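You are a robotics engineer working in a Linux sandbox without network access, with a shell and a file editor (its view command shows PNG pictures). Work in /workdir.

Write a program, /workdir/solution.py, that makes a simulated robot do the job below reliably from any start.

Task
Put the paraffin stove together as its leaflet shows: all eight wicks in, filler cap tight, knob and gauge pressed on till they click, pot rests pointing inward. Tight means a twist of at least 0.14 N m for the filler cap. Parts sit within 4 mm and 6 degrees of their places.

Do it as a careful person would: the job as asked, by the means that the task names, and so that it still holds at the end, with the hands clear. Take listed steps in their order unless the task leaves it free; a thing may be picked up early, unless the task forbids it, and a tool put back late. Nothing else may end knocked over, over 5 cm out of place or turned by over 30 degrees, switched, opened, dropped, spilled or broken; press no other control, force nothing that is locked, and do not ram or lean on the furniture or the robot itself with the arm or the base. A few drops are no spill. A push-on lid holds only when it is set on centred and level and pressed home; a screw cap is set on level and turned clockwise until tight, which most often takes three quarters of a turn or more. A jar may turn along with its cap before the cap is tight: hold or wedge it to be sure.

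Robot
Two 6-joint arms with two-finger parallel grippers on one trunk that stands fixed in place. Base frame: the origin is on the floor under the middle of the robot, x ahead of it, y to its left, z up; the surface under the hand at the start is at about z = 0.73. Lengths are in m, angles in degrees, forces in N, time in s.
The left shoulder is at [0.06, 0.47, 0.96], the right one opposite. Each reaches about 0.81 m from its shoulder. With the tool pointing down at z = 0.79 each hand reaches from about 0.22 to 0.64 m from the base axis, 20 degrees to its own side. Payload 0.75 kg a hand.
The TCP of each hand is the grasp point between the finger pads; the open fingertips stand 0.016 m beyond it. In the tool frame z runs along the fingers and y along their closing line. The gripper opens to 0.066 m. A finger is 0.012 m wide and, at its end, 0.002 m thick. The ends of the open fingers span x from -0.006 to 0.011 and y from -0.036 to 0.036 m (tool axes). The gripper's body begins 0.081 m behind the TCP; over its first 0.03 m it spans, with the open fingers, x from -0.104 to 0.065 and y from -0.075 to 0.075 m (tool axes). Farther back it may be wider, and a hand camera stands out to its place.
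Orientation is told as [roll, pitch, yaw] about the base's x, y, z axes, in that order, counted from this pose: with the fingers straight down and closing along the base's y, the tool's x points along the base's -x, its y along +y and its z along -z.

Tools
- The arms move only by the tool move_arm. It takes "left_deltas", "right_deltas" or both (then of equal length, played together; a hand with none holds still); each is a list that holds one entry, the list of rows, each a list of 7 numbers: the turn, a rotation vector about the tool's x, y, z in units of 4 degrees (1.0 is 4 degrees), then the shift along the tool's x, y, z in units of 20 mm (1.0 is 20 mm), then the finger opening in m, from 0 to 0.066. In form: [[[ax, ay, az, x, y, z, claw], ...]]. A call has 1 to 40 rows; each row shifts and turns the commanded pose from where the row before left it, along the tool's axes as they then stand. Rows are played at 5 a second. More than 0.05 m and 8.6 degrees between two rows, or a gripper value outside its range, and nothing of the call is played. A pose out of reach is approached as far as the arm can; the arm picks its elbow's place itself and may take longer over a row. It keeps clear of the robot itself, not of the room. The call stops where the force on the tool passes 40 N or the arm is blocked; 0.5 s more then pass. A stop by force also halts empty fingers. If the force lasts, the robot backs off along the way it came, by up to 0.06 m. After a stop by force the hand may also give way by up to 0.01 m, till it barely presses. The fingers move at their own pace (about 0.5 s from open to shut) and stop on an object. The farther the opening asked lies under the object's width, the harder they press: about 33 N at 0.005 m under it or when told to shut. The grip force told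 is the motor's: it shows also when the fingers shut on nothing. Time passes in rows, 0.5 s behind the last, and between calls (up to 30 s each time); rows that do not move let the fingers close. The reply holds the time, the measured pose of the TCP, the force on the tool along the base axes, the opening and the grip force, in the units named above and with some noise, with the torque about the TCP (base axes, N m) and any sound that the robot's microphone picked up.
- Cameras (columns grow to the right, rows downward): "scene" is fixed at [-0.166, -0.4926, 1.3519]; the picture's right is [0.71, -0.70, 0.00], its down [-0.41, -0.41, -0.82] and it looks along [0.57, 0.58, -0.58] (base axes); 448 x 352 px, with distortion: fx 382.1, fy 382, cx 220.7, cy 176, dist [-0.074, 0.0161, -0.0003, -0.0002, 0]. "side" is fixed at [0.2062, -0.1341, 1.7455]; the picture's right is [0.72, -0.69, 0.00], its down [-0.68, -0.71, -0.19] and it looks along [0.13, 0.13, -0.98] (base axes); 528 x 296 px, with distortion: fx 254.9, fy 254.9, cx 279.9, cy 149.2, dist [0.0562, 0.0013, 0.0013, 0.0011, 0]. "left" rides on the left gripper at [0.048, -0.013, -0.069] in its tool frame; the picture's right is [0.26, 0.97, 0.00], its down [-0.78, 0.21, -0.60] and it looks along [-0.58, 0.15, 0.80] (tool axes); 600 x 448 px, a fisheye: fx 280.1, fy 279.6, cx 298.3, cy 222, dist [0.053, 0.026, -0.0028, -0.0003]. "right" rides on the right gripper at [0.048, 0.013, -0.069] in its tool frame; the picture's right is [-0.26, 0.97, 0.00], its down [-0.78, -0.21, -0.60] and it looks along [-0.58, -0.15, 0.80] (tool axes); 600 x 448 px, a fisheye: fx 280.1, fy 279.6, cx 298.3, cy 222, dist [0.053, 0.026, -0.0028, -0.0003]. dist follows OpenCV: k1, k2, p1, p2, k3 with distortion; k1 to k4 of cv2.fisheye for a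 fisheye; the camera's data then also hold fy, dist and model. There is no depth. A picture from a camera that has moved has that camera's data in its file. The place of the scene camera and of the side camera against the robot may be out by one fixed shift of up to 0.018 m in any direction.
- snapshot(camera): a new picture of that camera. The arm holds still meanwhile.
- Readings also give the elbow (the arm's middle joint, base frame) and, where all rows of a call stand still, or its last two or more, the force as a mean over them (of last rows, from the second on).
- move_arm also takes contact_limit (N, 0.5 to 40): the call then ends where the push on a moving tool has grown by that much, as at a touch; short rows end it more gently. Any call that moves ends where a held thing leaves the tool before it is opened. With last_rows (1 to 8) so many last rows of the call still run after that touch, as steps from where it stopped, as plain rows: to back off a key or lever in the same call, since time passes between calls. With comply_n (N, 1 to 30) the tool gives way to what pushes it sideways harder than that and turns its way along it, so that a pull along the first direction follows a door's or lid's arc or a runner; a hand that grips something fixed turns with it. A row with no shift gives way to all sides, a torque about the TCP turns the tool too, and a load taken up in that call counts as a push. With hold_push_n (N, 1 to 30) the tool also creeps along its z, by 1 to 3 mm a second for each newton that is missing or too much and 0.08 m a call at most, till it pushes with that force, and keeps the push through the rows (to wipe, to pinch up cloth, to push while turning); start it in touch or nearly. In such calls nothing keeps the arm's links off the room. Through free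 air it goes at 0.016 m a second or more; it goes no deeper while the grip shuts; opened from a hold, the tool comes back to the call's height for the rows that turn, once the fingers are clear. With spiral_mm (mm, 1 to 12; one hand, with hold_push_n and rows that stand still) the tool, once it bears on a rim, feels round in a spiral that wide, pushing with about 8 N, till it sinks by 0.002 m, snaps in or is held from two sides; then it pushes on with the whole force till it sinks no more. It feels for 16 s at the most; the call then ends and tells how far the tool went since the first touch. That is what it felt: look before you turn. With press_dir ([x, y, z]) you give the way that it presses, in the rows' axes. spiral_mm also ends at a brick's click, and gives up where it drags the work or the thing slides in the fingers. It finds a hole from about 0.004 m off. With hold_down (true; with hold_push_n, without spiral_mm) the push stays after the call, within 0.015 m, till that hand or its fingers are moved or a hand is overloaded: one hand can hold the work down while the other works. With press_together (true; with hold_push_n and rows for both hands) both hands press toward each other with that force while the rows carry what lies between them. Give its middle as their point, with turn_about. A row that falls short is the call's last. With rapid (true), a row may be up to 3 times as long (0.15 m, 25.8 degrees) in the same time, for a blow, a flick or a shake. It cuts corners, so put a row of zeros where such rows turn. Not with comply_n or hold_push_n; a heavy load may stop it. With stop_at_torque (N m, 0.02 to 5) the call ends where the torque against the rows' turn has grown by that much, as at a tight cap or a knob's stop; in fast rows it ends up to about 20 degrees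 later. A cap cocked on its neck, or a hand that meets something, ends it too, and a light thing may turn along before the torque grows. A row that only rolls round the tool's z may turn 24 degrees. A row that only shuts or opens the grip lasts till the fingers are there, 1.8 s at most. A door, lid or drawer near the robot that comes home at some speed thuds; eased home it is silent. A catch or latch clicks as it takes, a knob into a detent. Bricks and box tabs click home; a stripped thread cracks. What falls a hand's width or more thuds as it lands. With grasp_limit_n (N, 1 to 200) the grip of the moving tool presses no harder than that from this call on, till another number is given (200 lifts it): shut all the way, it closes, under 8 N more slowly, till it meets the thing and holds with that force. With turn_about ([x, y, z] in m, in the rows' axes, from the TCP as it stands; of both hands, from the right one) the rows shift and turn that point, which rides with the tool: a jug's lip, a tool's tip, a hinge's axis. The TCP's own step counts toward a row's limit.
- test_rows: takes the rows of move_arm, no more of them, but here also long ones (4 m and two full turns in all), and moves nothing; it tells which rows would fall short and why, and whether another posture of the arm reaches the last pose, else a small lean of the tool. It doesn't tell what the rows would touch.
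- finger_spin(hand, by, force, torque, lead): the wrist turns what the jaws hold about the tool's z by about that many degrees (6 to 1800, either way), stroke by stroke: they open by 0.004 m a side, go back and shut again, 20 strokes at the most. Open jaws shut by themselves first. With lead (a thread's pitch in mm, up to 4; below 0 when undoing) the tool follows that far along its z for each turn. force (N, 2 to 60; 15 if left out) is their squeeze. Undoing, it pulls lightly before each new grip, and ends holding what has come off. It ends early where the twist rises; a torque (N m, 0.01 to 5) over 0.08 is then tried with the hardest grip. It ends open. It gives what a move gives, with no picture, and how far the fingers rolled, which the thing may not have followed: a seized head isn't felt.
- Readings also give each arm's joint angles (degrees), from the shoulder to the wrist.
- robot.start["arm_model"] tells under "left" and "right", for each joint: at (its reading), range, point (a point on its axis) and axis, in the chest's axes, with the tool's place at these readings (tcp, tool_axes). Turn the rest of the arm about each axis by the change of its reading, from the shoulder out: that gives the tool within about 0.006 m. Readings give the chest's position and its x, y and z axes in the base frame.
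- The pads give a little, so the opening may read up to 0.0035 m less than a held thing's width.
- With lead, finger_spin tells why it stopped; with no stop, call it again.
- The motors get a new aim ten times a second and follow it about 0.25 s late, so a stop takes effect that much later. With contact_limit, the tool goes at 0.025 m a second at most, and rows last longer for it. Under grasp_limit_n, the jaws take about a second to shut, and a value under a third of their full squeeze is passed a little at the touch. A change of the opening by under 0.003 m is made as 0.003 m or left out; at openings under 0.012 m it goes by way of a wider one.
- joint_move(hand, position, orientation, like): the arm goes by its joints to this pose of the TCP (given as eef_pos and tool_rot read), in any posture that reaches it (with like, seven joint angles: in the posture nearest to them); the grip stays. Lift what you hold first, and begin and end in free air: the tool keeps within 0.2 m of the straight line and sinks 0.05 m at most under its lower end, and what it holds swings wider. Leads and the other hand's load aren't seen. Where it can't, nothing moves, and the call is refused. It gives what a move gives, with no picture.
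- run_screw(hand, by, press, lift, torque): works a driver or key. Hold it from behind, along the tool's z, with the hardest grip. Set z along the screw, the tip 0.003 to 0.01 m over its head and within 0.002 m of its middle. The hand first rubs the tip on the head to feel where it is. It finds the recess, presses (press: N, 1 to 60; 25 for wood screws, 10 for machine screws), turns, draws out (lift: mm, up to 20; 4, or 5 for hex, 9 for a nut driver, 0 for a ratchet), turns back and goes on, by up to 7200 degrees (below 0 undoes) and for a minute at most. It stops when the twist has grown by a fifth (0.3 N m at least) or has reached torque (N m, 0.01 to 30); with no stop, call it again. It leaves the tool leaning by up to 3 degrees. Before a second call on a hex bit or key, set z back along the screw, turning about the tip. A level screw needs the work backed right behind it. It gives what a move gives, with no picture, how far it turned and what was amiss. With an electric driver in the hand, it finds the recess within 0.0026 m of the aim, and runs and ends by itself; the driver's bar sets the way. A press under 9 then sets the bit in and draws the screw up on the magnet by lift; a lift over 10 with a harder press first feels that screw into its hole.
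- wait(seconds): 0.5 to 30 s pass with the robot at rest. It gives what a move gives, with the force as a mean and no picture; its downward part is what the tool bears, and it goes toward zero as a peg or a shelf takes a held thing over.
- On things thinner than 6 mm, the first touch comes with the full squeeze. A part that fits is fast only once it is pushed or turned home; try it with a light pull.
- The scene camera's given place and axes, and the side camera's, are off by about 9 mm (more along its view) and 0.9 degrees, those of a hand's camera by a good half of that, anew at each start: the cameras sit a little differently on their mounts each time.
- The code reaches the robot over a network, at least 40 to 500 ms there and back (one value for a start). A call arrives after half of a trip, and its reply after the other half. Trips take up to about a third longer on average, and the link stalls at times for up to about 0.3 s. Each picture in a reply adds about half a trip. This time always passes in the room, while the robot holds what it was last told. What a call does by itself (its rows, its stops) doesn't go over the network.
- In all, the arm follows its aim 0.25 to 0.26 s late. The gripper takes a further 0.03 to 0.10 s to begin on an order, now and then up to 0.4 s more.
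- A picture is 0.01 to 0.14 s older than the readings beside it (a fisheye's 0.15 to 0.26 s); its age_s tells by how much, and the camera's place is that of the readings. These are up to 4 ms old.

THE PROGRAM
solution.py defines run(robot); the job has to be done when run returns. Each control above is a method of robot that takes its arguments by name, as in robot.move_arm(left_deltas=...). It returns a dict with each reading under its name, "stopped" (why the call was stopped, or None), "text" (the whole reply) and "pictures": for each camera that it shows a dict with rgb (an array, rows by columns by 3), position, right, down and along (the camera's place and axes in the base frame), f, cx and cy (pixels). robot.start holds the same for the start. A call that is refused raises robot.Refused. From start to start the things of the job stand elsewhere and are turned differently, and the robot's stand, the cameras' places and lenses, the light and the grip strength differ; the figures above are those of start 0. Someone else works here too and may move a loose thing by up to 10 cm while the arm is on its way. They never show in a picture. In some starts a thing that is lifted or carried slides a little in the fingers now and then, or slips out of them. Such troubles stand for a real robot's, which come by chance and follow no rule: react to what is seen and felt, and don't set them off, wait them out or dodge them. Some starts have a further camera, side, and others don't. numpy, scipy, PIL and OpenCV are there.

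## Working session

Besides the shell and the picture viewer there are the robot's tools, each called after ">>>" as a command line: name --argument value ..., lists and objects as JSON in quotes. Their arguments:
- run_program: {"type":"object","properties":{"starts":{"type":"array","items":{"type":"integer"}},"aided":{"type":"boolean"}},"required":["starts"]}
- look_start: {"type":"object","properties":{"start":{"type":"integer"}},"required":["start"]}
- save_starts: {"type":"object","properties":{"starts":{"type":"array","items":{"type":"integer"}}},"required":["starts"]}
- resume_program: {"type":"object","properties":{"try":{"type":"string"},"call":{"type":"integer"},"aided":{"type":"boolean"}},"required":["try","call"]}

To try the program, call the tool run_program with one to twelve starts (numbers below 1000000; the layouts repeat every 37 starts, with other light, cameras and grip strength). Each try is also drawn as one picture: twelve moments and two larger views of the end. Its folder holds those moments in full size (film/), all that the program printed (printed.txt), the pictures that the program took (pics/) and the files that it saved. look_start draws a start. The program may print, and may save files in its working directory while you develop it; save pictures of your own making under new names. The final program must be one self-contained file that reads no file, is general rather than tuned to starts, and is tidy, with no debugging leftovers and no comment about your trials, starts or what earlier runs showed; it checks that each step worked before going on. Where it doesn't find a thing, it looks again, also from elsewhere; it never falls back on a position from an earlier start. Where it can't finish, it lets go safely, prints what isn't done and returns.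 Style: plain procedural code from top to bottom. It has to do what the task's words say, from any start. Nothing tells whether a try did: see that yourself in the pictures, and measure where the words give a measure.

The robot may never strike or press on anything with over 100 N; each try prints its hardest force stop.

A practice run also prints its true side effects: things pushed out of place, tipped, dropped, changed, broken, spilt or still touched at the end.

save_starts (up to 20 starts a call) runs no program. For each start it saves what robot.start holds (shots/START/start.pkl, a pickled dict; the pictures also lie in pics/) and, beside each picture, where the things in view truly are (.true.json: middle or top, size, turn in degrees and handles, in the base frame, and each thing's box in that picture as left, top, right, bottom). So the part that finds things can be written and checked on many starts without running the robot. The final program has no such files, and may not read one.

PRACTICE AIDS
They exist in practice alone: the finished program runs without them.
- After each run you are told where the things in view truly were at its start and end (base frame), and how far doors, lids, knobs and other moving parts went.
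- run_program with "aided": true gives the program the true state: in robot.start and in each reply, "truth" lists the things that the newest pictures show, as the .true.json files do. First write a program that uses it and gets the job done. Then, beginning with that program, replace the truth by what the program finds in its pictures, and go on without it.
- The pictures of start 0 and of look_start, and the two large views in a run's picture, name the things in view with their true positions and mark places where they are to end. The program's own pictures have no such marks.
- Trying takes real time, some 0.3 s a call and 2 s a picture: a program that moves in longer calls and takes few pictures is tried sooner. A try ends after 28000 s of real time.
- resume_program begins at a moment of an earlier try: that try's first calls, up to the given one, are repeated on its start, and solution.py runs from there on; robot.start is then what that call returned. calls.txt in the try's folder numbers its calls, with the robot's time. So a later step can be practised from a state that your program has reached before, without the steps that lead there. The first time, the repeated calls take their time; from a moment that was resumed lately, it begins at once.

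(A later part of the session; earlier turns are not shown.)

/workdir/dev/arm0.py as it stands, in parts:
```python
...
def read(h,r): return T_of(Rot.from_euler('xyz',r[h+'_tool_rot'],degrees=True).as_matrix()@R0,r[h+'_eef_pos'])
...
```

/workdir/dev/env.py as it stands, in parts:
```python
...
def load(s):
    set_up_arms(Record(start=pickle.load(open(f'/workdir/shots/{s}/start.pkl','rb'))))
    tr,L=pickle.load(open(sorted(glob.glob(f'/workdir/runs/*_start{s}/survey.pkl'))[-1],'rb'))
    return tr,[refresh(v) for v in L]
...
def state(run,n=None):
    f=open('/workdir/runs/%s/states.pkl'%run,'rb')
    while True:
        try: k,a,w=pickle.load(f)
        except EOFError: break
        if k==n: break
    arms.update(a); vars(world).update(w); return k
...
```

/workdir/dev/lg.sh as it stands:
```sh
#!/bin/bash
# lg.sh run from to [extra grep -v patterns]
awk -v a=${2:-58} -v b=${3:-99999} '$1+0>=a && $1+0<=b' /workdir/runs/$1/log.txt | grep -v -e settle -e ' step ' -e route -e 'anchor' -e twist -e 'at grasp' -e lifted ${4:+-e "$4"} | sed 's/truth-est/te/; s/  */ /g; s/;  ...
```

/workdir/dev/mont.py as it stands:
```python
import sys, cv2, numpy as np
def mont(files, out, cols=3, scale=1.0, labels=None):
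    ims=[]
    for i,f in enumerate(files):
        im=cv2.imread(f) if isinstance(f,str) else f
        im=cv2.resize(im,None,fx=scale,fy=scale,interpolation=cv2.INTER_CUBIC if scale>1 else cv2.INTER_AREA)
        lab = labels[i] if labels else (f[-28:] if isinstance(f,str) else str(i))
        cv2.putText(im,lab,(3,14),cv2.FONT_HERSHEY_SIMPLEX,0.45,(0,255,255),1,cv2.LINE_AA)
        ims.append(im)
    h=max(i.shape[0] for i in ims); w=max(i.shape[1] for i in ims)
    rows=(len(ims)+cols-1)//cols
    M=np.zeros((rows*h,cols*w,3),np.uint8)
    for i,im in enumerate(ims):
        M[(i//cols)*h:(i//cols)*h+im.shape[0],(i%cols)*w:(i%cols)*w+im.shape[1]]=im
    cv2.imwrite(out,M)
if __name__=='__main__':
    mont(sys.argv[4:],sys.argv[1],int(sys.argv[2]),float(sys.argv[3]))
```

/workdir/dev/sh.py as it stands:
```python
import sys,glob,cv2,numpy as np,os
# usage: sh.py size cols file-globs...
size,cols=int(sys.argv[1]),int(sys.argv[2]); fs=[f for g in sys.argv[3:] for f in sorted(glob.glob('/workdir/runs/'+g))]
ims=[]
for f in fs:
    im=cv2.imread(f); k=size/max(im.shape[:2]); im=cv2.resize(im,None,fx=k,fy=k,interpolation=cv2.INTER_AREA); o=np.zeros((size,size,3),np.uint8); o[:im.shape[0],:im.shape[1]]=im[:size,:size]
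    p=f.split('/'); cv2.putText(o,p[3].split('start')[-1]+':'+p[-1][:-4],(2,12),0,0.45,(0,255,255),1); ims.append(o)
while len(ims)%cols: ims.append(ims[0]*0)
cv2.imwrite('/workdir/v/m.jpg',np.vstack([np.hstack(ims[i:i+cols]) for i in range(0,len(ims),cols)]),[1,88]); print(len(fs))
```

```bash
cd /workdir; dev/lg.sh 045_start47 581 870 | grep -v "part pot" | head -70; awk '$1>=581 && $1<=592' runs/045_start47/log.txt | cut -c1-160
```

```text
 581 tank 0.76/177 [-0.05 -0.061 0.026 -0.284]
 581 seat wick 0.92/24 [-0.5 -1.1 0. 0.6 -0.5 -2.1] te [ 3.1 -1.2 2.1] tilt 0
 581 hop wick right cost 4.3 [0. 0. 0.054] lean 10 from [ 0.451 -0.136] to [0.379 0.006] goal [0.379 0.006]
 583 part wick 0.79/30 [ 0.9 0.1 -0. -0.3 -4.7 0. ] te [ 4. -0.5 -0. ] tilt 0
 589 width 0.0063
 590 TROUBLE the right hand does not get at the wick's place
 600 load wick 0.91/30 [-0.6 -2. 0.3 1.4 -0.3 0.1] te [ 3. -1. -0.] tilt 0
 609 lowered in 7 [-0. 0.4 21.6] mouth 20.0 [ 2.5 -0.1 14. ]
 616 lowered in 4 [ 1.9 1.6 21.7] mouth 20.0 [ 2.9 1. 15. ]
 622 lowered in 3 [ 2.3 0.3 21.6] mouth 20.0 [ 1.2 -0.1 11.3]
 630 load wick 0.73/24 [-0.4 3.5 -0.1 -2.8 -0.4 -0.3] te [ 3. -0.4 2.7] tilt 7
 635 lowered in 3 [ 1.8 2.1 19.7] mouth 20.0 [3.5 4.5 9.9]
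 639 lowered in 1 [ 1.4 1.8 20.2] mouth 20.0 [0.6 0.7 7. ]
 644 lowered in 2 [ 2.5 1.9 19.9] mouth 20.0 [1.8 2.2 9.7]
 649 lowered in 2 [ 1. 0.9 20.1] mouth 20.0 [-3.4 -1.4 7.2]
 655 lowered in 3 [ 2.2 1.6 20. ] mouth 20.0 [-1.5 -1.5 9.7]
 663 lowered in 5 [ 0.5 1.8 19.7] mouth 20.0 [-0.5 1.7 11.2]
 670 lowered in 4 [ 0.5 0.9 19.9] mouth 20.0 [-0.3 -1.1 8.5]
 676 lowered in 3 [ 0.2 0.7 20. ] mouth 20.0 [-3.6 -2.7 6.7]
 681 lowered in 2 [ 2.2 1.5 19.9] mouth 20.0 [1.3 2.2 7.7]
 689 lowered in 5 [ 1.2 1.6 19.7] mouth 20.0 [ 4.8 4.5 13.1]
 694 lowered in 2 [ 0.8 0.9 19.9] mouth 20.0 [-1.9 -1.8 8.7]
 702 load wick 0.74/25 [ 0. 3.1 0.3 -2.5 0.3 -0.3] te [ 3.2 -0.3 2.4] tilt 7
 706 lowered in 2 [ 1.5 0.5 19.4] mouth 20.0 [ 0.2 -0.4 8.6]
 710 lowered in 1 [-1. -0.1 19.7] mouth 20.0 [-1. -0.7 6.3]
 716 lowered in 3 [ 1. 0.4 19.7] mouth 20.0 [ 0.3 -0.8 9.1]
 721 lowered in 2 [ 1.1 0.7 19.4] mouth 20.0 [0.6 1.2 8.3]
 726 lowered in 2 [ 1.4 1.6 19.5] mouth 20.0 [-1.7 -2. 7. ]
 731 lowered in 2 [ 0.3 0.7 19.5] mouth 20.0 [-0.7 -0.7 8.3]
 736 lowered in 2 [ 0.4 0.1 19.5] mouth 20.0 [-3.1 -2.8 7.3]
 743 lowered in 4 [ 1.4 1.9 19.5] mouth 20.0 [ 1.5 1.6 11.4]
 750 lowered in 4 [ 1.5 1.2 19.3] mouth 20.0 [-1.7 -3. 11. ]
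 758 lowered in 5 [ 1.5 1.8 19.2] mouth 20.0 [ 1.8 2. 12.1]
 765 lowered in 4 [ 2.5 2.2 19. ] mouth 20.0 [ 2.1 1.6 11.5]
 772 lowered in 4 [ 0.9 2.1 18.6] mouth 20.0 [-1. 1.7 9. ]
 778 lowered in 3 [ 1.7 0.7 18.4] mouth 20.0 [1.3 0. 8.1]
 783 lowered in 2 [-0.3 1.5 18.5] mouth 20.0 [-1.4 0. 6.8]
 788 lowered in 2 [ 1. 0.5 18. ] mouth 20.0 [-0.4 -0.2 6.5]
 796 lowered in 5 [ 1.1 1.4 17.8] mouth 20.0 [-2.5 -0.8 9.5]
 805 lowered in 6 [ 1.1 1.8 17.3] mouth 20.0 [ 2.6 2.5 10.7]
 811 lowered in 3 [ 1.5 1.3 17.1] mouth 20.0 [2.2 0.7 7.3]
 820 lowered in 6 [ 2.1 1.6 16.2] mouth 20.0 [ 4.5 3.7 10. ]
 830 lowered in 7 [ 0.9 2.2 15.2] mouth 20.0 [-1.2 -0.8 8.1]
 838 lowered in 5 [ 1.1 0.6 15. ] mouth 20.0 [-2.2 -2.8 6.3]
 849 lowered in 8 [ 0.8 1. 11.5] mouth 20.0 [0. 1.5 6.4]
 851 TROUBLE the wick does not go in
 861 load wick 0.56/22 [ -2.1 22.5 0.3 -17.9 -1.4 -1.9] te [ 2.8 -1.3 8.5] tilt 38
 861 TROUBLE the right arm does not reach along its way
 581    tank 0.76/177 [-0.05  -0.061  0.026 -0.284]
 581    seat wick 0.92/24 [-0.5 -1.1  0.   0.6 -0.5 -2.1] truth-est [ 3.1 -1.2  2.1] tilt 0
 581 hop wick right cost 4.3 [0.    0.    0.054] lean 10 from [ 0.451 -0.136] to [0.379 0.006] goal [0.379 0.006]
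 583    part wick 0.79/30 [ 0.9  0.1 -0.  -0.3 -4.7  0. ] truth-est [ 4.  -0.5 -0. ] tilt 0
 584    settle 0 [ 8.3  3.8 -1.8]
 585    settle 1 [ 3.9  2.4 -0.6]
 586    settle 2 [ 3.2  2.3 -0.2]
 587    settle 3 [ 0.1 -1.3  0.7]
 588    at grasp [ -0.5  -1.5   0.5  -6.1   1.  -10.6]
 589    width 0.0063
 590    lifted, width 0.0065
 590 TROUBLE the right hand does not get at the wick's place
 591    anchor [ 0.    -0.003  0.021  0.    -0.018  0.   ]
 592    anchor [-0.045  0.268  0.006 -0.015  0.035 -0.128]
```

```bash
cd /workdir; python3 dev/sh.py 400 4 '045_start47/show/058[3-9]*' '045_start47/show/059*' '045_start47/show/060*' '045_start47/show/06[1-9]*' '045_start47/show/07*' '045_start47/show/08[0-6]*'; ls runs/045_start47/pics | tail -5; ls runs/045_start47/film
```

```text
5
981_right.png
983_right.json
983_right.png
985_right.json
985_right.png
00_0s.png
01_64s.png
02_148s.png
03_251s.png
04_393s.png
05_603s.png
06_833s.png
07_1081s.png
08_1332s.png
09_1638s.png
10_2016s.png
11_2447s.png
```

```bash
cd /workdir; python3 - <<'EOF'
import re
t=open('runs/045_start47/texts.txt').read()
for b in re.split(r'(?m)^# ',t)[1:]:
    n=int(b.split()[0])
    if 578<=n<=592:
        L=b.split('\n'); print(L[0][:150]); print('   ',[l for l in L if l.startswith('right_eef') or l.startswith('right_joint') or l.startswith('right_wrist') or 'short' in l or 'stopped' in l])
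EOF
cd dev; python3 - <<'EOF'
from env import *
for n in range(578,592):
    k=state('045_start47',n)
    if k==n: a=arms['right']; print(n,a.joints,a.joints-a.aim,a.lag.ravel())
EOF
```

```text
578 move_arm {} clock: 1125.6
    ['right_eef_pos: [0.3661, 0.0247, 0.8553]', 'right_wrist_force: [-3.7, -5.0, -0.2]', 'right_joint angles: [57.0, 47.0, 0.0, 56.1, 4.0, 68.5, -16.7]']
579 move_arm {} clock: 1127.2
    ['right_eef_pos: [0.3662, 0.0247, 0.8552]', 'right_wrist_force: [-0.1, -0.8, -0.5]', 'right_joint angles: [57.0, 47.1, 0.0, 56.1, 3.9, 68.5, -16.7]']
580 move_arm {} clock: 1130.0
    ['right_eef_pos: [0.3624, 0.017, 0.9074]', 'right_wrist_force: [1.1, 0.5, -1.4]', 'right_joint angles: [56.9, 41.9, 0.0, 55.6, 3.8, 73.7, -16.4]']
582 move_arm {} clock: 1133.6
    ['right_eef_pos: [0.4509, -0.1434, 0.8468]', 'right_wrist_force: [6.3, 3.6, -1.2]', 'right_joint angles: [40.5, 32.7, 0.0, 84.4, -2.0, 54.3, 13.1]']
584 move_arm {} clock: 1136.2
    ['right_eef_pos: [0.4625, -0.1319, 0.8215]', 'right_wrist_force: [-5.5, -3.6, 0.5]', 'right_joint angles: [41.0, 37.8, 0.0, 80.4, -3.2, 53.1, 14.7]']
585 move_arm {} clock: 1138.2
    ['right_eef_pos: [0.4581, -0.1332, 0.8227]', 'right_wrist_force: [4.6, 4.8, -1.3]', 'right_joint angles: [41.1, 37.1, 0.0, 81.5, -2.8, 53.0, 13.9]']
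586 move_arm {} clock: 1139.8
    ['right_eef_pos: [0.4574, -0.1334, 0.8231]', 'right_wrist_force: [4.9, 5.0, -2.3]', 'right_joint angles: [41.1, 36.7, 0.0, 82.2, -2.7, 52.3, 13.8]']
587 move_arm {} clock: 1141.4
    ['right_eef_pos: [0.4543, -0.1368, 0.824]', 'right_wrist_force: [4.4, 4.1, -1.0]', 'right_joint angles: [41.2, 36.4, 0.0, 82.4, -3.3, 53.4, 14.9]']
588 move_arm {} clock: 1143.8
    ['right_eef_pos: [0.4537, -0.1376, 0.7924]', 'right_wrist_force: [-2.4, -1.2, 1.5]', 'right_joint angles: [41.2, 40.0, 0.0, 82.5, -3.5, 50.6, 14.3]']
589 move_arm {} clock: 1145.1
    ['right_eef_pos: [0.4544, -0.137, 0.7922]', 'right_wrist_force: [-1.8, -0.9, 4.2]', 'right_joint angles: [41.2, 40.0, 0.0, 82.5, -3.4, 50.4, 14.3]']
590 move_arm {} clock: 1148.5
    ['right_eef_pos: [0.4607, -0.1307, 0.8798]', 'right_wrist_force: [3.2, 3.1, -2.3]', 'right_joint angles: [41.2, 33.2, 0.0, 76.6, -2.9, 62.0, 13.4]']
591 joint_move {'hand': 'left', 'position': [0.242, 0.40160000000000007, 1.0844], 'orientation': [-0.10000000000000143, -3.0000000000000044, -1.299999
    ['right_eef_pos: [0.4607, -0.1306, 0.88]', 'right_wrist_force: [3.3, 3.1, -1.6]', 'right_joint angles: [41.2, 33.1, 0.0, 76.6, -2.9, 62.0, 13.4]']
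592 joint_move {'hand': 'right', 'position': [0.46070000000000005, -0.1306, 0.8799999999999999], 'orientation': [-0.8000000000000027, -8.6999999999999
    ['right_eef_pos: [0.4606, -0.1313, 0.8775]', 'right_wrist_force: [0.2, 0.0, 0.6]', 'right_joint angles: [41.2, 33.4, 0.0, 76.6, -3.0, 62.0, 13.3]']
578 [ 56.99  46.95  56.2    3.94  68.47 -16.69] [ 0.48  0.15  1.19  0.49 -0.46 -3.01] [-0.37 -3.06 -0.73 -0.53  0.36  2.53 -0.26  0.12  0.59 -0.37  0.68  3.  ]
579 [ 56.99  46.97  56.18   3.94  68.46 -16.7 ] [ 0.47  0.17  1.17  0.49 -0.46 -3.02] [-0.37 -3.06 -0.73 -0.53  0.36  2.53 -0.26  0.12  0.59 -0.37  0.68  3.  ]
580 [ 56.9   41.77  55.75   3.77  73.55 -16.38] [ 0.53  2.16  1.51  0.34 -0.78 -2.49] [-0.37 -3.06 -0.73 -0.53  0.36  2.53 -0.26  0.12  0.59 -0.37  0.68  3.  ]
582 [40.53 32.55 84.45 -2.02 54.38 13.17] [ 0.15  3.48 -1.78  0.82  0.67 -3.42] [-0.44 -2.76 -1.03 -0.53  0.36  2.53 -0.26  0.12  0.59 -0.37  0.72  3.  ]
584 [41.03 37.68 80.53 -3.29 53.1  14.85] [ 0.07  1.46 -1.47  0.53  0.63 -2.83] [-0.31 -3.06 -1.03 -0.66  0.06  2.53 -0.26  0.12  0.89 -0.37  0.72  3.19]
585 [41.1  36.95 81.6  -2.85 52.98 13.98] [ 0.08  3.92 -2.32  0.67  0.8  -3.04] [-0.2  -3.06 -0.73 -0.6  -0.24  2.53 -0.26 -0.18  0.89 -0.37  0.72  3.03]
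586 [41.09 36.55 82.29 -2.71 52.24 13.8 ] [-0.01  3.83 -1.92  1.04  0.31 -3.72] [-0.2  -3.36 -0.73 -0.6  -0.49  2.76 -0.18 -0.18  1.19 -0.51  0.72  3.03]
587 [41.22 36.25 82.56 -3.3  53.33 14.87] [ 0.04  3.72 -1.95  0.65  0.19 -2.95] [-0.2  -3.55 -0.73 -0.8  -0.41  2.76 -0.09 -0.18  1.49 -0.51  0.72  3.33]
588 [41.19 39.82 82.7  -3.38 50.62 14.25] [ 0.24  1.43 -1.69  0.49  0.78 -3.06] [-0.2  -3.61 -0.73 -0.73 -0.41  2.76 -0.07 -0.18  1.7  -0.51  0.42  3.16]
589 [41.2  39.89 82.63 -3.45 50.43 14.31] [ 0.26  1.5  -1.76  0.42  0.58 -3.  ] [-0.2  -3.61 -0.73 -0.73 -0.41  2.76 -0.07 -0.18  1.7  -0.51  0.42  3.16]
590 [41.26 32.99 76.77 -2.97 61.93 13.52] [ 0.19  3.77 -1.54  0.48  0.51 -2.65] [-0.2  -3.61 -0.73 -0.73 -0.41  2.76 -0.07 -0.18  1.7  -0.51  0.42  3.16]
591 [41.26 32.99 76.74 -2.97 61.97 13.53] [ 0.2   3.77 -1.58  0.48  0.55 -2.65] [-0.2  -3.66 -0.43 -0.73 -0.41  2.71 -0.07 -0.18  1.7  -0.49  0.12  3.16]
```

```bash
cd /workdir; awk '$1>=205 && $1<=218' runs/045_start47/log.txt | cut -c1-190; grep -h -A1 "STOP stopped in row.*torque" runs/04[45]*/log.txt | grep anchor | cut -c1-120; cd dev; python3 - <<'EOF'
from env import *
import pickle
f=open('/workdir/runs/045_start47/states.pkl','rb')
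while True:
    try: k,a,w=pickle.load(f)
    except EOFError: break
    a=a['right']
    if k>190 and k<585 and (k%12==0 or k<220): print(k,a.joints.round(0),a.joints-a.aim)
EOF
```

```text
 206    twist 35 w 0.0407 [0.1, -0.07, 0.03] 
 208    !!  STOP stopped in row 4 (right hand): the torque grew by the amount asked; the commanded pose is now the measured one
 209    anchor [ 0.001  0.001 -0.001 -0.002  0.001 -0.099]
 209    twist 24 w 0.0310 [0.02, 0.01, -0.01]  STOP stopped in row 4 (right 
 211    twist 20 w 0.0409 [-0.13, 0.04, 0.02] 
 213    twist 18 w 0.0310 [0.13, 0.01, 0.66] 
 215    twist 3 w 0.0410 [-0.16, 0.02, 0.05] 
 217    tank 0.81/157 [-1.8 -1.6 -0.  -0.2]
 217    seat cap 0.86/31 [-0.008 -0.288  0.     0.131 -0.18  -0.335] 
 217 hop gauge left cost 5.4 [0.    0.    0.011] lean 20 from [0.508 0.33 ] to [ 0.462 -0.024] goal [ 0.462 -0.024]
 298    anchor [ 0.02  -0.04   0.052 -0.117 -0.027 -0.021]
 260    anchor [ 0.001  0.01   0.002 -0.002 -0.011 -0.099]
 204    anchor [ 0.     0.018  0.007  0.    -0.026 -0.001]
 203    anchor [-0.     0.009  0.006  0.001 -0.017  0.099]
 192    anchor [0. 0. 0. 0. 0. 0.]
 233    anchor [ 0.008 -0.012  0.022  0.001 -0.012  0.107]
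 190    anchor [-0.006 -0.025  0.025  0.001  0.001  0.094]
 164    anchor [ 0.001  0.003 -0.006 -0.004  0.008 -0.197]
 179    anchor [ 0.034  0.038 -0.07  -0.097  0.078  0.16 ]
 334    anchor [-0.005  0.     0.022 -0.003 -0.014 -0.105]
 209    anchor [ 0.001  0.001 -0.001 -0.002  0.001 -0.099]
 231    anchor [0. 0. 0. 0. 0. 0.]
 202    anchor [-0.009 -0.011  0.02  -0.    -0.008 -0.009]
 183    anchor [-0.018 -0.002  0.004  0.001  0.     0.081]
 206    anchor [-0.018 -0.018  0.01   0.004  0.007  0.08 ]
 246    anchor [-0.008  0.023 -0.025 -0.     0.002 -0.008]
 230    anchor [-0.    -0.    -0.02   0.002  0.029  0.097]
 162    anchor [-0.008 -0.012  0.022 -0.    -0.01  -0.008]
 222    anchor [ 0.    -0.061  0.115  0.003 -0.157  0.097]
 202    anchor [ 0.007  0.004  0.034  0.    -0.039  0.006]
191 [ 57.  41.  75.   1.  64. -31.] [-0.06  2.65 -0.22  0.24  0.01  0.03]
192 [57. 41. 75.  1. 65. 38.] [ 0.07  2.84 -0.62 -0.01  0.43 -0.39]
193 [57. 41. 75.  1. 64. 38.] [ 0.01  2.78 -0.55  0.08  0.36 -0.29]
194 [ 57.  41.  75.   1.  64. -31.] [-0.33  3.05 -0.55  0.01  0.26  0.46]
195 [ 57.  41.  75.   1.  65. -31.] [-0.15  2.99 -0.44  0.2   0.33  0.16]
196 [57. 41. 75.  1. 65. 38.] [-0.01  3.05 -0.71  0.26  0.62 -0.59]
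197 [57. 41. 75.  1. 64. 38.] [-0.02  3.   -0.62  0.17  0.15 -0.26]
198 [ 57.  41.  75.   1.  64. -31.] [-0.35  2.82 -0.56  0.    0.32 -0.  ]
199 [ 57.  41.  75.   1.  65. -31.] [-0.15  2.84 -0.58  0.14  0.51  0.04]
200 [57. 41. 75.  1. 64. 38.] [-0.02  2.77 -0.47  0.08  0.29 -0.32]
201 [57. 41. 75.  1. 64. 38.] [-0.03  2.75 -0.5   0.08  0.34 -0.23]
202 [ 57.  42.  74.   1.  65. -31.] [-0.3   3.21 -0.82 -0.01  0.61  0.41]
203 [ 57.  42.  74.   1.  65. -31.] [-0.18  3.21 -0.85  0.18  0.73  0.14]
204 [57. 42. 75.  1. 64. 37.] [-0.01  3.1  -0.64  0.04  0.42 -0.7 ]
205 [57. 42. 75.  1. 64. 38.] [-0.03  3.04 -0.61 -0.    0.21 -0.09]
206 [ 57.  41.  75.   1.  65. -31.] [-0.26  2.88 -0.65  0.05  0.67  0.21]
207 [ 57.  41.  75.   1.  65. -31.] [-0.21  2.85 -0.64  0.05  0.69  0.16]
208 [ 57.  42.  74.   1.  65. -20.] [  0.2    3.08  -1.23  -0.08   1.25 -57.92]
209 [ 57.  42.  74.   1.  65. -20.] [ 0.   0.  -0.  -0.   0.  -0.1]
210 [ 57.  42.  74.   0.  65. -20.] [ 0.05 -0.03  0.06 -0.1  -0.06 -0.01]
211 [ 58.  41.  75.   1.  64. -17.] [ 0.06  2.58  0.12 -0.29  0.38 -0.09]
212 [ 57.  41.  75.   0.  64. -17.] [-0.03  2.49  0.34 -0.36  0.13 -0.16]
213 [ 58.  41.  75.   1.  64. -14.] [ 0.2   0.2   0.82 -0.25  0.25 -2.57]
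214 [ 58.  41.  75.   0.  64. -14.] [ 0.23  0.17  0.88 -0.36  0.2  -2.69]
215 [57. 41. 75.  1. 63.  0.] [ 0.18  0.37  0.72 -0.17 -0.44 -3.03]
216 [57. 36. 72.  1. 72.  1.] [ 0.12  2.42  0.96 -0.21 -0.27 -2.39]
218 [ 18. -28. 113.   1.  95.  13.] [-2.65  3.7  -1.64 -0.21 -1.29 -5.39]
219 [ 18. -28. 113.   1.  95.  13.] [-2.71  3.67 -1.58 -0.19 -1.22 -5.36]
228 [ 18. -29. 113.   1.  96.  13.] [-2.85  3.44 -1.4  -0.09 -1.19 -5.49]
240 [ 18. -29. 114.   1.  96.  13.] [-2.84  3.28 -1.34 -0.11 -1.18 -5.48]
252 [ 18. -29. 114.   1.  96.  13.] [-2.9   3.17 -1.32 -0.04 -1.21 -5.53]
276 [ 18. -29. 113.   1.  96.  13.] [-2.93  3.13 -1.43 -0.04 -1.06 -5.56]
288 [ 18. -29. 113.   1.  96.  13.] [-2.91  3.07 -1.41 -0.06 -1.12 -5.54]
300 [ 18. -29. 113.   1.  96.  13.] [-2.91  3.07 -1.41 -0.06 -1.12 -5.54]
312 [ 50.  20. 125. -56.  35. 112.] [-1.18  0.47  0.29 -2.11 -2.15 -1.92]
324 [59. 43. 60. -6. 48. 12.] [ 0.31  0.16  1.06  1.64 -0.58 -3.64]
348 [57. 49. 39. -1. 73.  5.] [ 0.35  2.92  0.23  0.65 -0.07 -2.21]
360 [56. 52. 43. -2. 66.  7.] [ 1.97  0.11 -0.02  2.27 -1.64 -1.86]
372 [56. 52. 40. -1. 71.  3.] [ 0.8   0.34  0.7   0.27 -0.62 -2.57]
396 [56. 41. 74. -8. 28. 11.] [ 0.06  0.36  0.36  3.08 -0.39 -5.21]
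408 [ 46.  20. 115. -28.  35.  70.] [-1.01  2.95 -0.91  0.6  -1.5  -3.84]
432 [ 58.  50.  51.   6.  60. -14.] [ 0.53  0.05  0.79  0.46 -0.13 -2.95]
444 [ 41.  23. 109. -24.  36.  60.] [-0.86  3.16 -1.38  1.19 -0.98 -4.3 ]
456 [54. 46. 50. -0. 66.  2.] [ 0.58  0.39  0.11  0.59 -0.19 -2.47]
468 [54. 48. 53. -2. 61.  6.] [ 0.42  0.49 -0.49  0.58  0.16 -2.67]
480 [ 48.  26. 105. -25.  40.  67.] [-0.39  2.8  -0.66  0.69 -1.01 -3.83]
504 [ 59.  42.  64.   4.  56. -11.] [ 0.32 -0.13  0.77  0.61 -0.12 -2.99]
516 [37. 31. 92.  2. 46. -7.] [-0.11  3.84 -2.28  0.99  0.85 -3.71]
540 [54. 50. 48. -0. 75.  2.] [ 0.43  0.62  0.25  0.31 -0.25 -3.  ]
576 [ 57.  46.  56.   4.  69. -17.] [ 0.51 -0.37  1.36  0.49 -0.7  -2.92]
```

```bash
cd /workdir; awk '/^# 213 /,/^# 214 /' runs/045_start47/texts.txt | cut -c1-300; cat runs/04[45]*/texts.txt | grep -v "^#\|^left_\|^right_\|^chest\|^$" | sed 's/[0-9.]\+/N/g' | sort | uniq -c | sort -rn | head -20 | cut -c1-220
```

```text
# 213 move_arm {} clock: 469.1
left_eef_pos: [0.2448, 0.3985, 1.085]
left_tool_rot: [-0.2, -2.7, -1.9]
left_wrist_force: [0.7, 0.2, 0.3]
left_mean force: [-0.01, 0.03, 0.32]
left_ft_torque: [0.01, 0.0, 0.02]
left_grip_width: 0.0446
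left_grip_force: 0.0
left_joint angles: [21.9, -31.9, 0.0, 114.6, -0.7, 94.9, 19.9]
left_elbow: [-0.04, 0.5101, 1.2459]
right_eef_pos: [0.3308, -0.0396, 0.8113]
right_tool_rot: [0.7, 0.6, 71.4]
right_wrist_force: [-3.7, -7.9, 3.6]
right_mean force: [-3.92, -6.08, 1.79]
right_ft_torque: [0.13, 0.01, 0.66]
right_grip_width: 0.031
right_grip_force: 33.1
right_joint angles: [57.6, 41.4, 0.0, 75.3, 0.6, 64.1, -14.1]
right_elbow: [0.1902, -0.265, 1.1459]
right joints allow a turn about the tool's z of: [180.0, -160.0]
chest position: [0.0001, -0.0001, 0.9601]
chest axes: [[1.0, 0.0, 0.0001], [0.0, 1.0, 0.0001], [-0.0001, -0.0001, 1.0]]
# 214 move_arm {} clock: 471.4
   9590 right joints allow a turn about the tool's z of: [N, -N]
   8504 left joints allow a turn about the tool's z of: [N, -N]
     39 heard: snap
     15 stopped in row N (left hand): the torque grew by the amount asked; the commanded pose is now the measured one
      5 stopped in row N (right hand): the torque grew by the amount asked; the commanded pose is now the measured one
      5 right hand out of reach, approached as far as the arm can: row N (row N: the arm would meet the robot's body; short by N m and N degrees)
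      5 heard: thud
      4 stopped in row N (left hand): the held thing left the tool; the commanded pose is now the measured one
      1 stopped in row N (right hand): the held thing left the tool; the commanded pose is now the measured one
      1 right hand out of reach, approached as far as the arm can: row N (row N: the arm can't take that pose from this posture; short by N m and N degrees)
```

```bash
cd /workdir; dev/lg.sh 045_start52 1068 1170 | grep -v "part pot rest 0.[0-4]" | head -30; grep -h "at grasp" runs/04[45]*/log.txt | sed 's/.*\[//; s/\]//' | python3 -c "
import sys,numpy as np
a=np.array([list(map(float,l.split())) for l in sys.stdin]); d=np.linalg.norm(a[:,3:],axis=1); print(len(a),np.percentile(d,[50,90,99,100]),np.sort(d)[-12:], np.percentile(np.abs(a[:,3:]),99,axis=0))"; grep -B14 "out of reach" runs/04[45]*/texts.txt | grep "# \|out of" | cut -c1-220; python3 dev/sh.py 600 2 '045_start52/pics/116[0-4]*png' '045_start48/pics/08[3-4]*png'
```

```text
1068 tank 0.68/611 [ 0.158 -0.036 -0.218 -0.071]
1068 seat pot rest 0.77/293 [ 0.2 0.8 -0.5 0.1 -0. -1.9] te [-3. -2.9 1.6] tilt 1
1068 hop pot rest right cost 7.8 [0. 0. 0.113] lean 52 from [ 0.667 -0.109] to [0.457 0.011] goal [0.457 0.011]
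1075 part pot rest 0.77/311 [ 1.7 -0.7 2. -0.7 2.3 -0.8] te [-160.7 183.2 41.3] tilt 1
1077 part pot rest 0.80/401 [ 0.432 0.059 0.138 -0.035 0.526 -0.45 ] te [-160.6 183.2 41.7] tilt 1
1080 width 0.0091
1081 !!  10 (right hand): the held thing left the tool
1082 TROUBLE the right arm was stopped: stopped in row 10 (right hand): the held thing left the tool
1116 tank 0.61/862 [-0.075 -0.018 0.044 -0.005]
1116 again: pot rest 0.31 [ 0. 173.5 158.7]
1116 seat pot rest 0.16/94 [ 0.4 -1. 1.1 1.8 0.6 -0. ] te [47. 64.5 -1.1] tilt 1
1116 part pot rest 0.78/543 [ 0.2 0.5 0. -1.3 -2.6 3.4] te [-204.9 173.1 98.3] tilt 1
1116 part pot rest 0.59/421 [ 0.3 0.9 2.1 -3.4 -0.3 -3. ] te [-220.2 199. 77.6] tilt 1
1116 part pot rest 0.77/512 [ -0.1 0.7 -10.8 0.3 2.4 2.2] te [-213.5 216.7 101.6] tilt 1
1116 part pot rest 0.69/474 [ -0. -0.5 -50.5 2.6 1.9 5.4] te [-216.3 216.4 96.7] tilt 1
1116 again: pot rest [ 0.644 -0.111 0.79 ] [ 0.897 0.21 -0.389] False
1116 part pot rest 0.79/549 [ 0.001 0.001 -0.024 -0.003 0.01 0.021] te [-204.9 173.1 98.3] tilt 1
1116 seat pot rest 0.16/94 [ 0.4 -1. 1.1 1.8 0.6 -0. ] te [47. 64.5 -1.1] tilt 1
1116 part pot rest 0.79/549 [ 0.001 0.001 -0.024 -0.003 0.01 0.021] te [-204.9 173.1 98.3] tilt 1
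1116 part pot rest 0.79/551 [ 0. 0.7 -0.1 -0.7 -2.8 2.5] te [-204.9 173.1 98.3] tilt 1
1116 part pot rest 0.50/333 [ 0.3 0. -2.3 -0.4 2.2 -4.2] te [-212.8 176.4 83.4] tilt 1
1116 part pot rest 0.59/421 [ 0.4 -0.4 0.8 -2. 0. -5.5] te [-220.2 199. 77.6] tilt 1
1116 part pot rest 0.59/447 [-0.2 0.3 -5.2 2.2 -0.6 -1.1] te [-201.6 196.5 118.2] tilt 1
1116 part pot rest 0.71/469 [-0.1 0.5 -1.8 1.3 -0.7 3.8] te [-201. 189.6 117.2] tilt 1
1116 again: pot rest [ 0.644 -0.111 0.79 ] [ 0.897 0.21 -0.389] False
1116 TROUBLE no hand can take the pot rest to its place
1164 tank 0.59/885 [-0.324 0.46 -0.222 0.769]
1164 part pot rest 0.83/533 [ 0.212 0.063 0.247 0.383 0.681 -0.157] te [-204.8 172.6 97.8] tilt 1
1164 seat pot rest 0.29/114 [-0.1 0.9 4.9 -0.8 -3.9 0.2] te [45.3 65. -0.5] tilt 1
1164 part pot rest 0.83/533 [ 0.212 0.063 0.247 0.383 0.681 -0.157] te [-204.8 172.6 97.8] tilt 1
475 [ 1.59373775  3.2542084   6.09349541 12.33977309] [ 5.13517283  5.21344416  5.31601354  5.44609952  5.88982173  6.07371386
  6.07371386  6.14979674  6.47070321  8.96994983 12.2706968  12.33977309] [4.578 3.226 4.23 ]
runs/044_start44/texts.txt:right hand out of reach, approached as far as the arm can: row 1 (row 1: the arm would meet the robot's body; short by 0.008 m and 1.0 degrees)
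runs/044_start44/texts.txt:right hand out of reach, approached as far as the arm can: row 2 (row 2: the arm would meet the robot's body; short by 0.003 m and 0.0 degrees)
runs/044_start44/texts.txt:right hand out of reach, approached as far as the arm can: row 2 (row 2: the arm would meet the robot's body; short by 0.004 m and 0.0 degrees)
runs/044_start44/texts.txt:right hand out of reach, approached as far as the arm can: row 2 (row 2: the arm would meet the robot's body; short by 0.004 m and 0.0 degrees)
runs/044_start44/texts.txt:right hand out of reach, approached as far as the arm can: row 2 (row 2: the arm would meet the robot's body; short by 0.003 m and 0.0 degrees)
runs/045_start47/texts.txt:right hand out of reach, approached as far as the arm can: row 1 (row 1: the arm can't take that pose from this posture; short by 0.0 m and 3.0 degrees)
2
```

View /workdir/runs/045_start52/film.png

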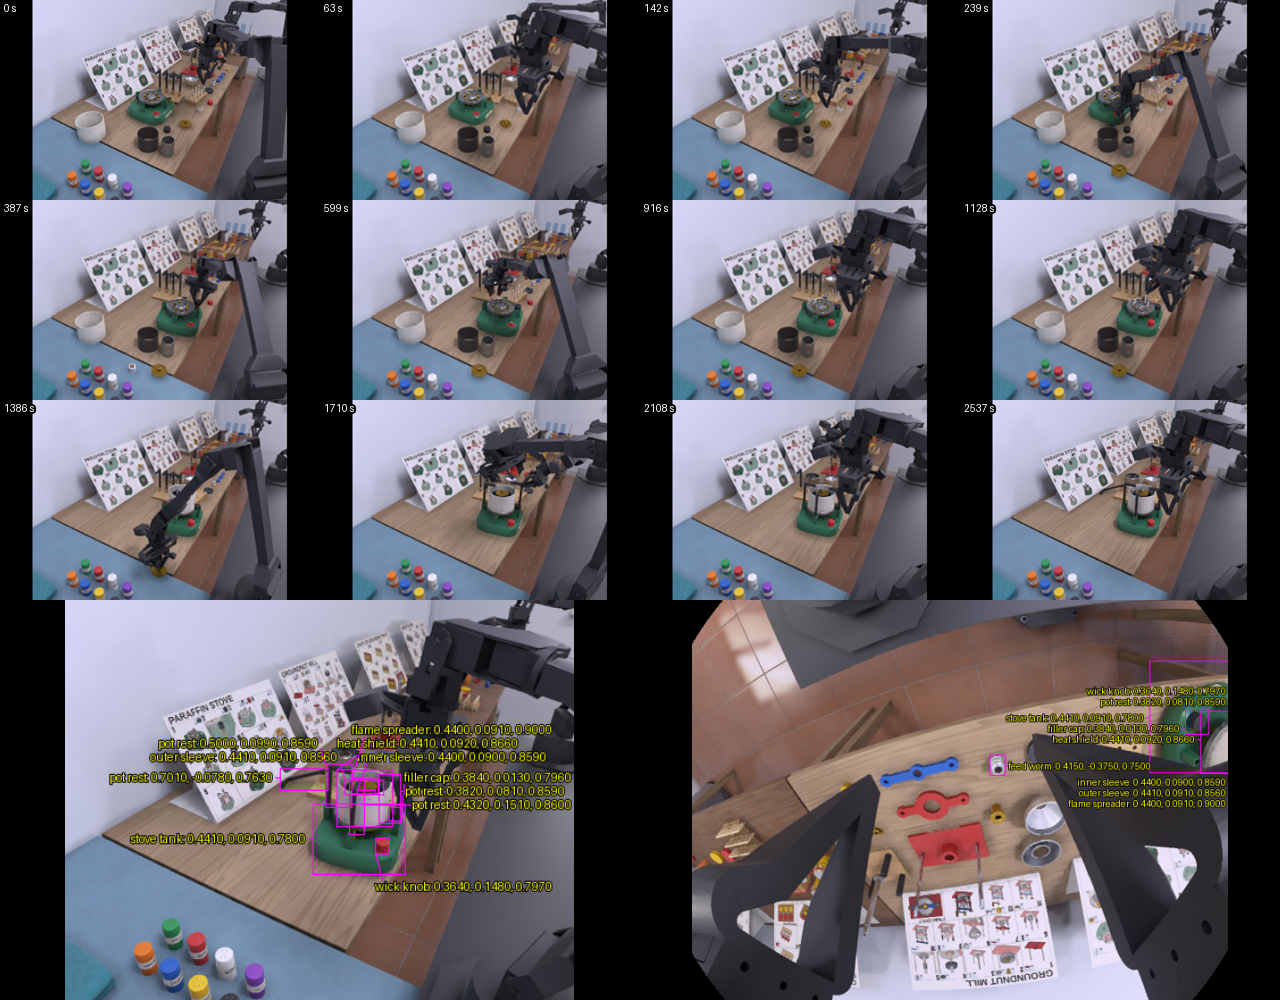

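```bash
cd /workdir; for f in runs/0{35,41,42,43,44,45}_*/log.txt; do s=$(dirname $f | sed 's/.*start//'); [ $s -ge 1000 ] && continue; grep -q DROP $f && continue; awk -v f=$(basename $(dirname $f)) '/ hop /{h=$3" "$4} /!!.*left the tool/{print f, $1, h, $0; w=1} w&&/again:/&&index($0,substr(h,1,3)){print "      ",$0; w=0}' $f | sed 's/STOP stopped in//; s/: the held.*//' | cut -c1-130; done; echo; cat runs/0{35,41,42,43,44,45}_*/log.txt | awk '/ hop /{print $3}' | sort | uniq -c
```

```text
035_start14 460 heat shield  460    !!   row 6 (left hand)
        491 again: heat shield [ -50.9 -124.9]
041_start13 584 inner sleeve  584    !!   row 8 (left hand)
        615 again: inner sleeve [-0.4 -1.3]
041_start13 667 heat shield  667    !!   row 7 (left hand)
        698 again: heat shield [-0.385 -0.051]
041_start13 1776 pot rest 1776    !!   row 3 (right hand)
041_start35 1038 pot rest 1038    !! heard: thud  row 6 (left hand)
       1083 again: pot rest 0.50 [ 0.  -1.2 41.7]
042_start25 182 pot rest  182    !!   row 6 (right hand)
043_start25 157 heat shield  157    !!   row 5 (left hand)
        192 again: heat shield [-31.5 -83.5]
045_start45 765 pot rest  765    !!   row 8 (left hand)
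        800 again: pot rest [ 0.393 -0.037  0.785] [0.011 0.031 0.999] True
045_start48 737 flame spreader  737    !! heard: thud  row 16 (left hand)
        770 again: flame spreader None
045_start48 784 flame spreader  784    !!   row 15 (left hand)
        833 again: flame spreader None
045_start52 609 inner sleeve  609    !!   row 7 (left hand)
        644 again: inner sleeve [-6.5 -2.5]
045_start52 1081 pot rest 1081    !!   row 10 (right hand)
       1116 again: pot rest 0.31 [  0.  173.5 158.7]

    100 cap
     99 flame
     91 gauge
     81 heat
     82 inner
     99 knob
     65 outer
    317 pot
    331 wick
```

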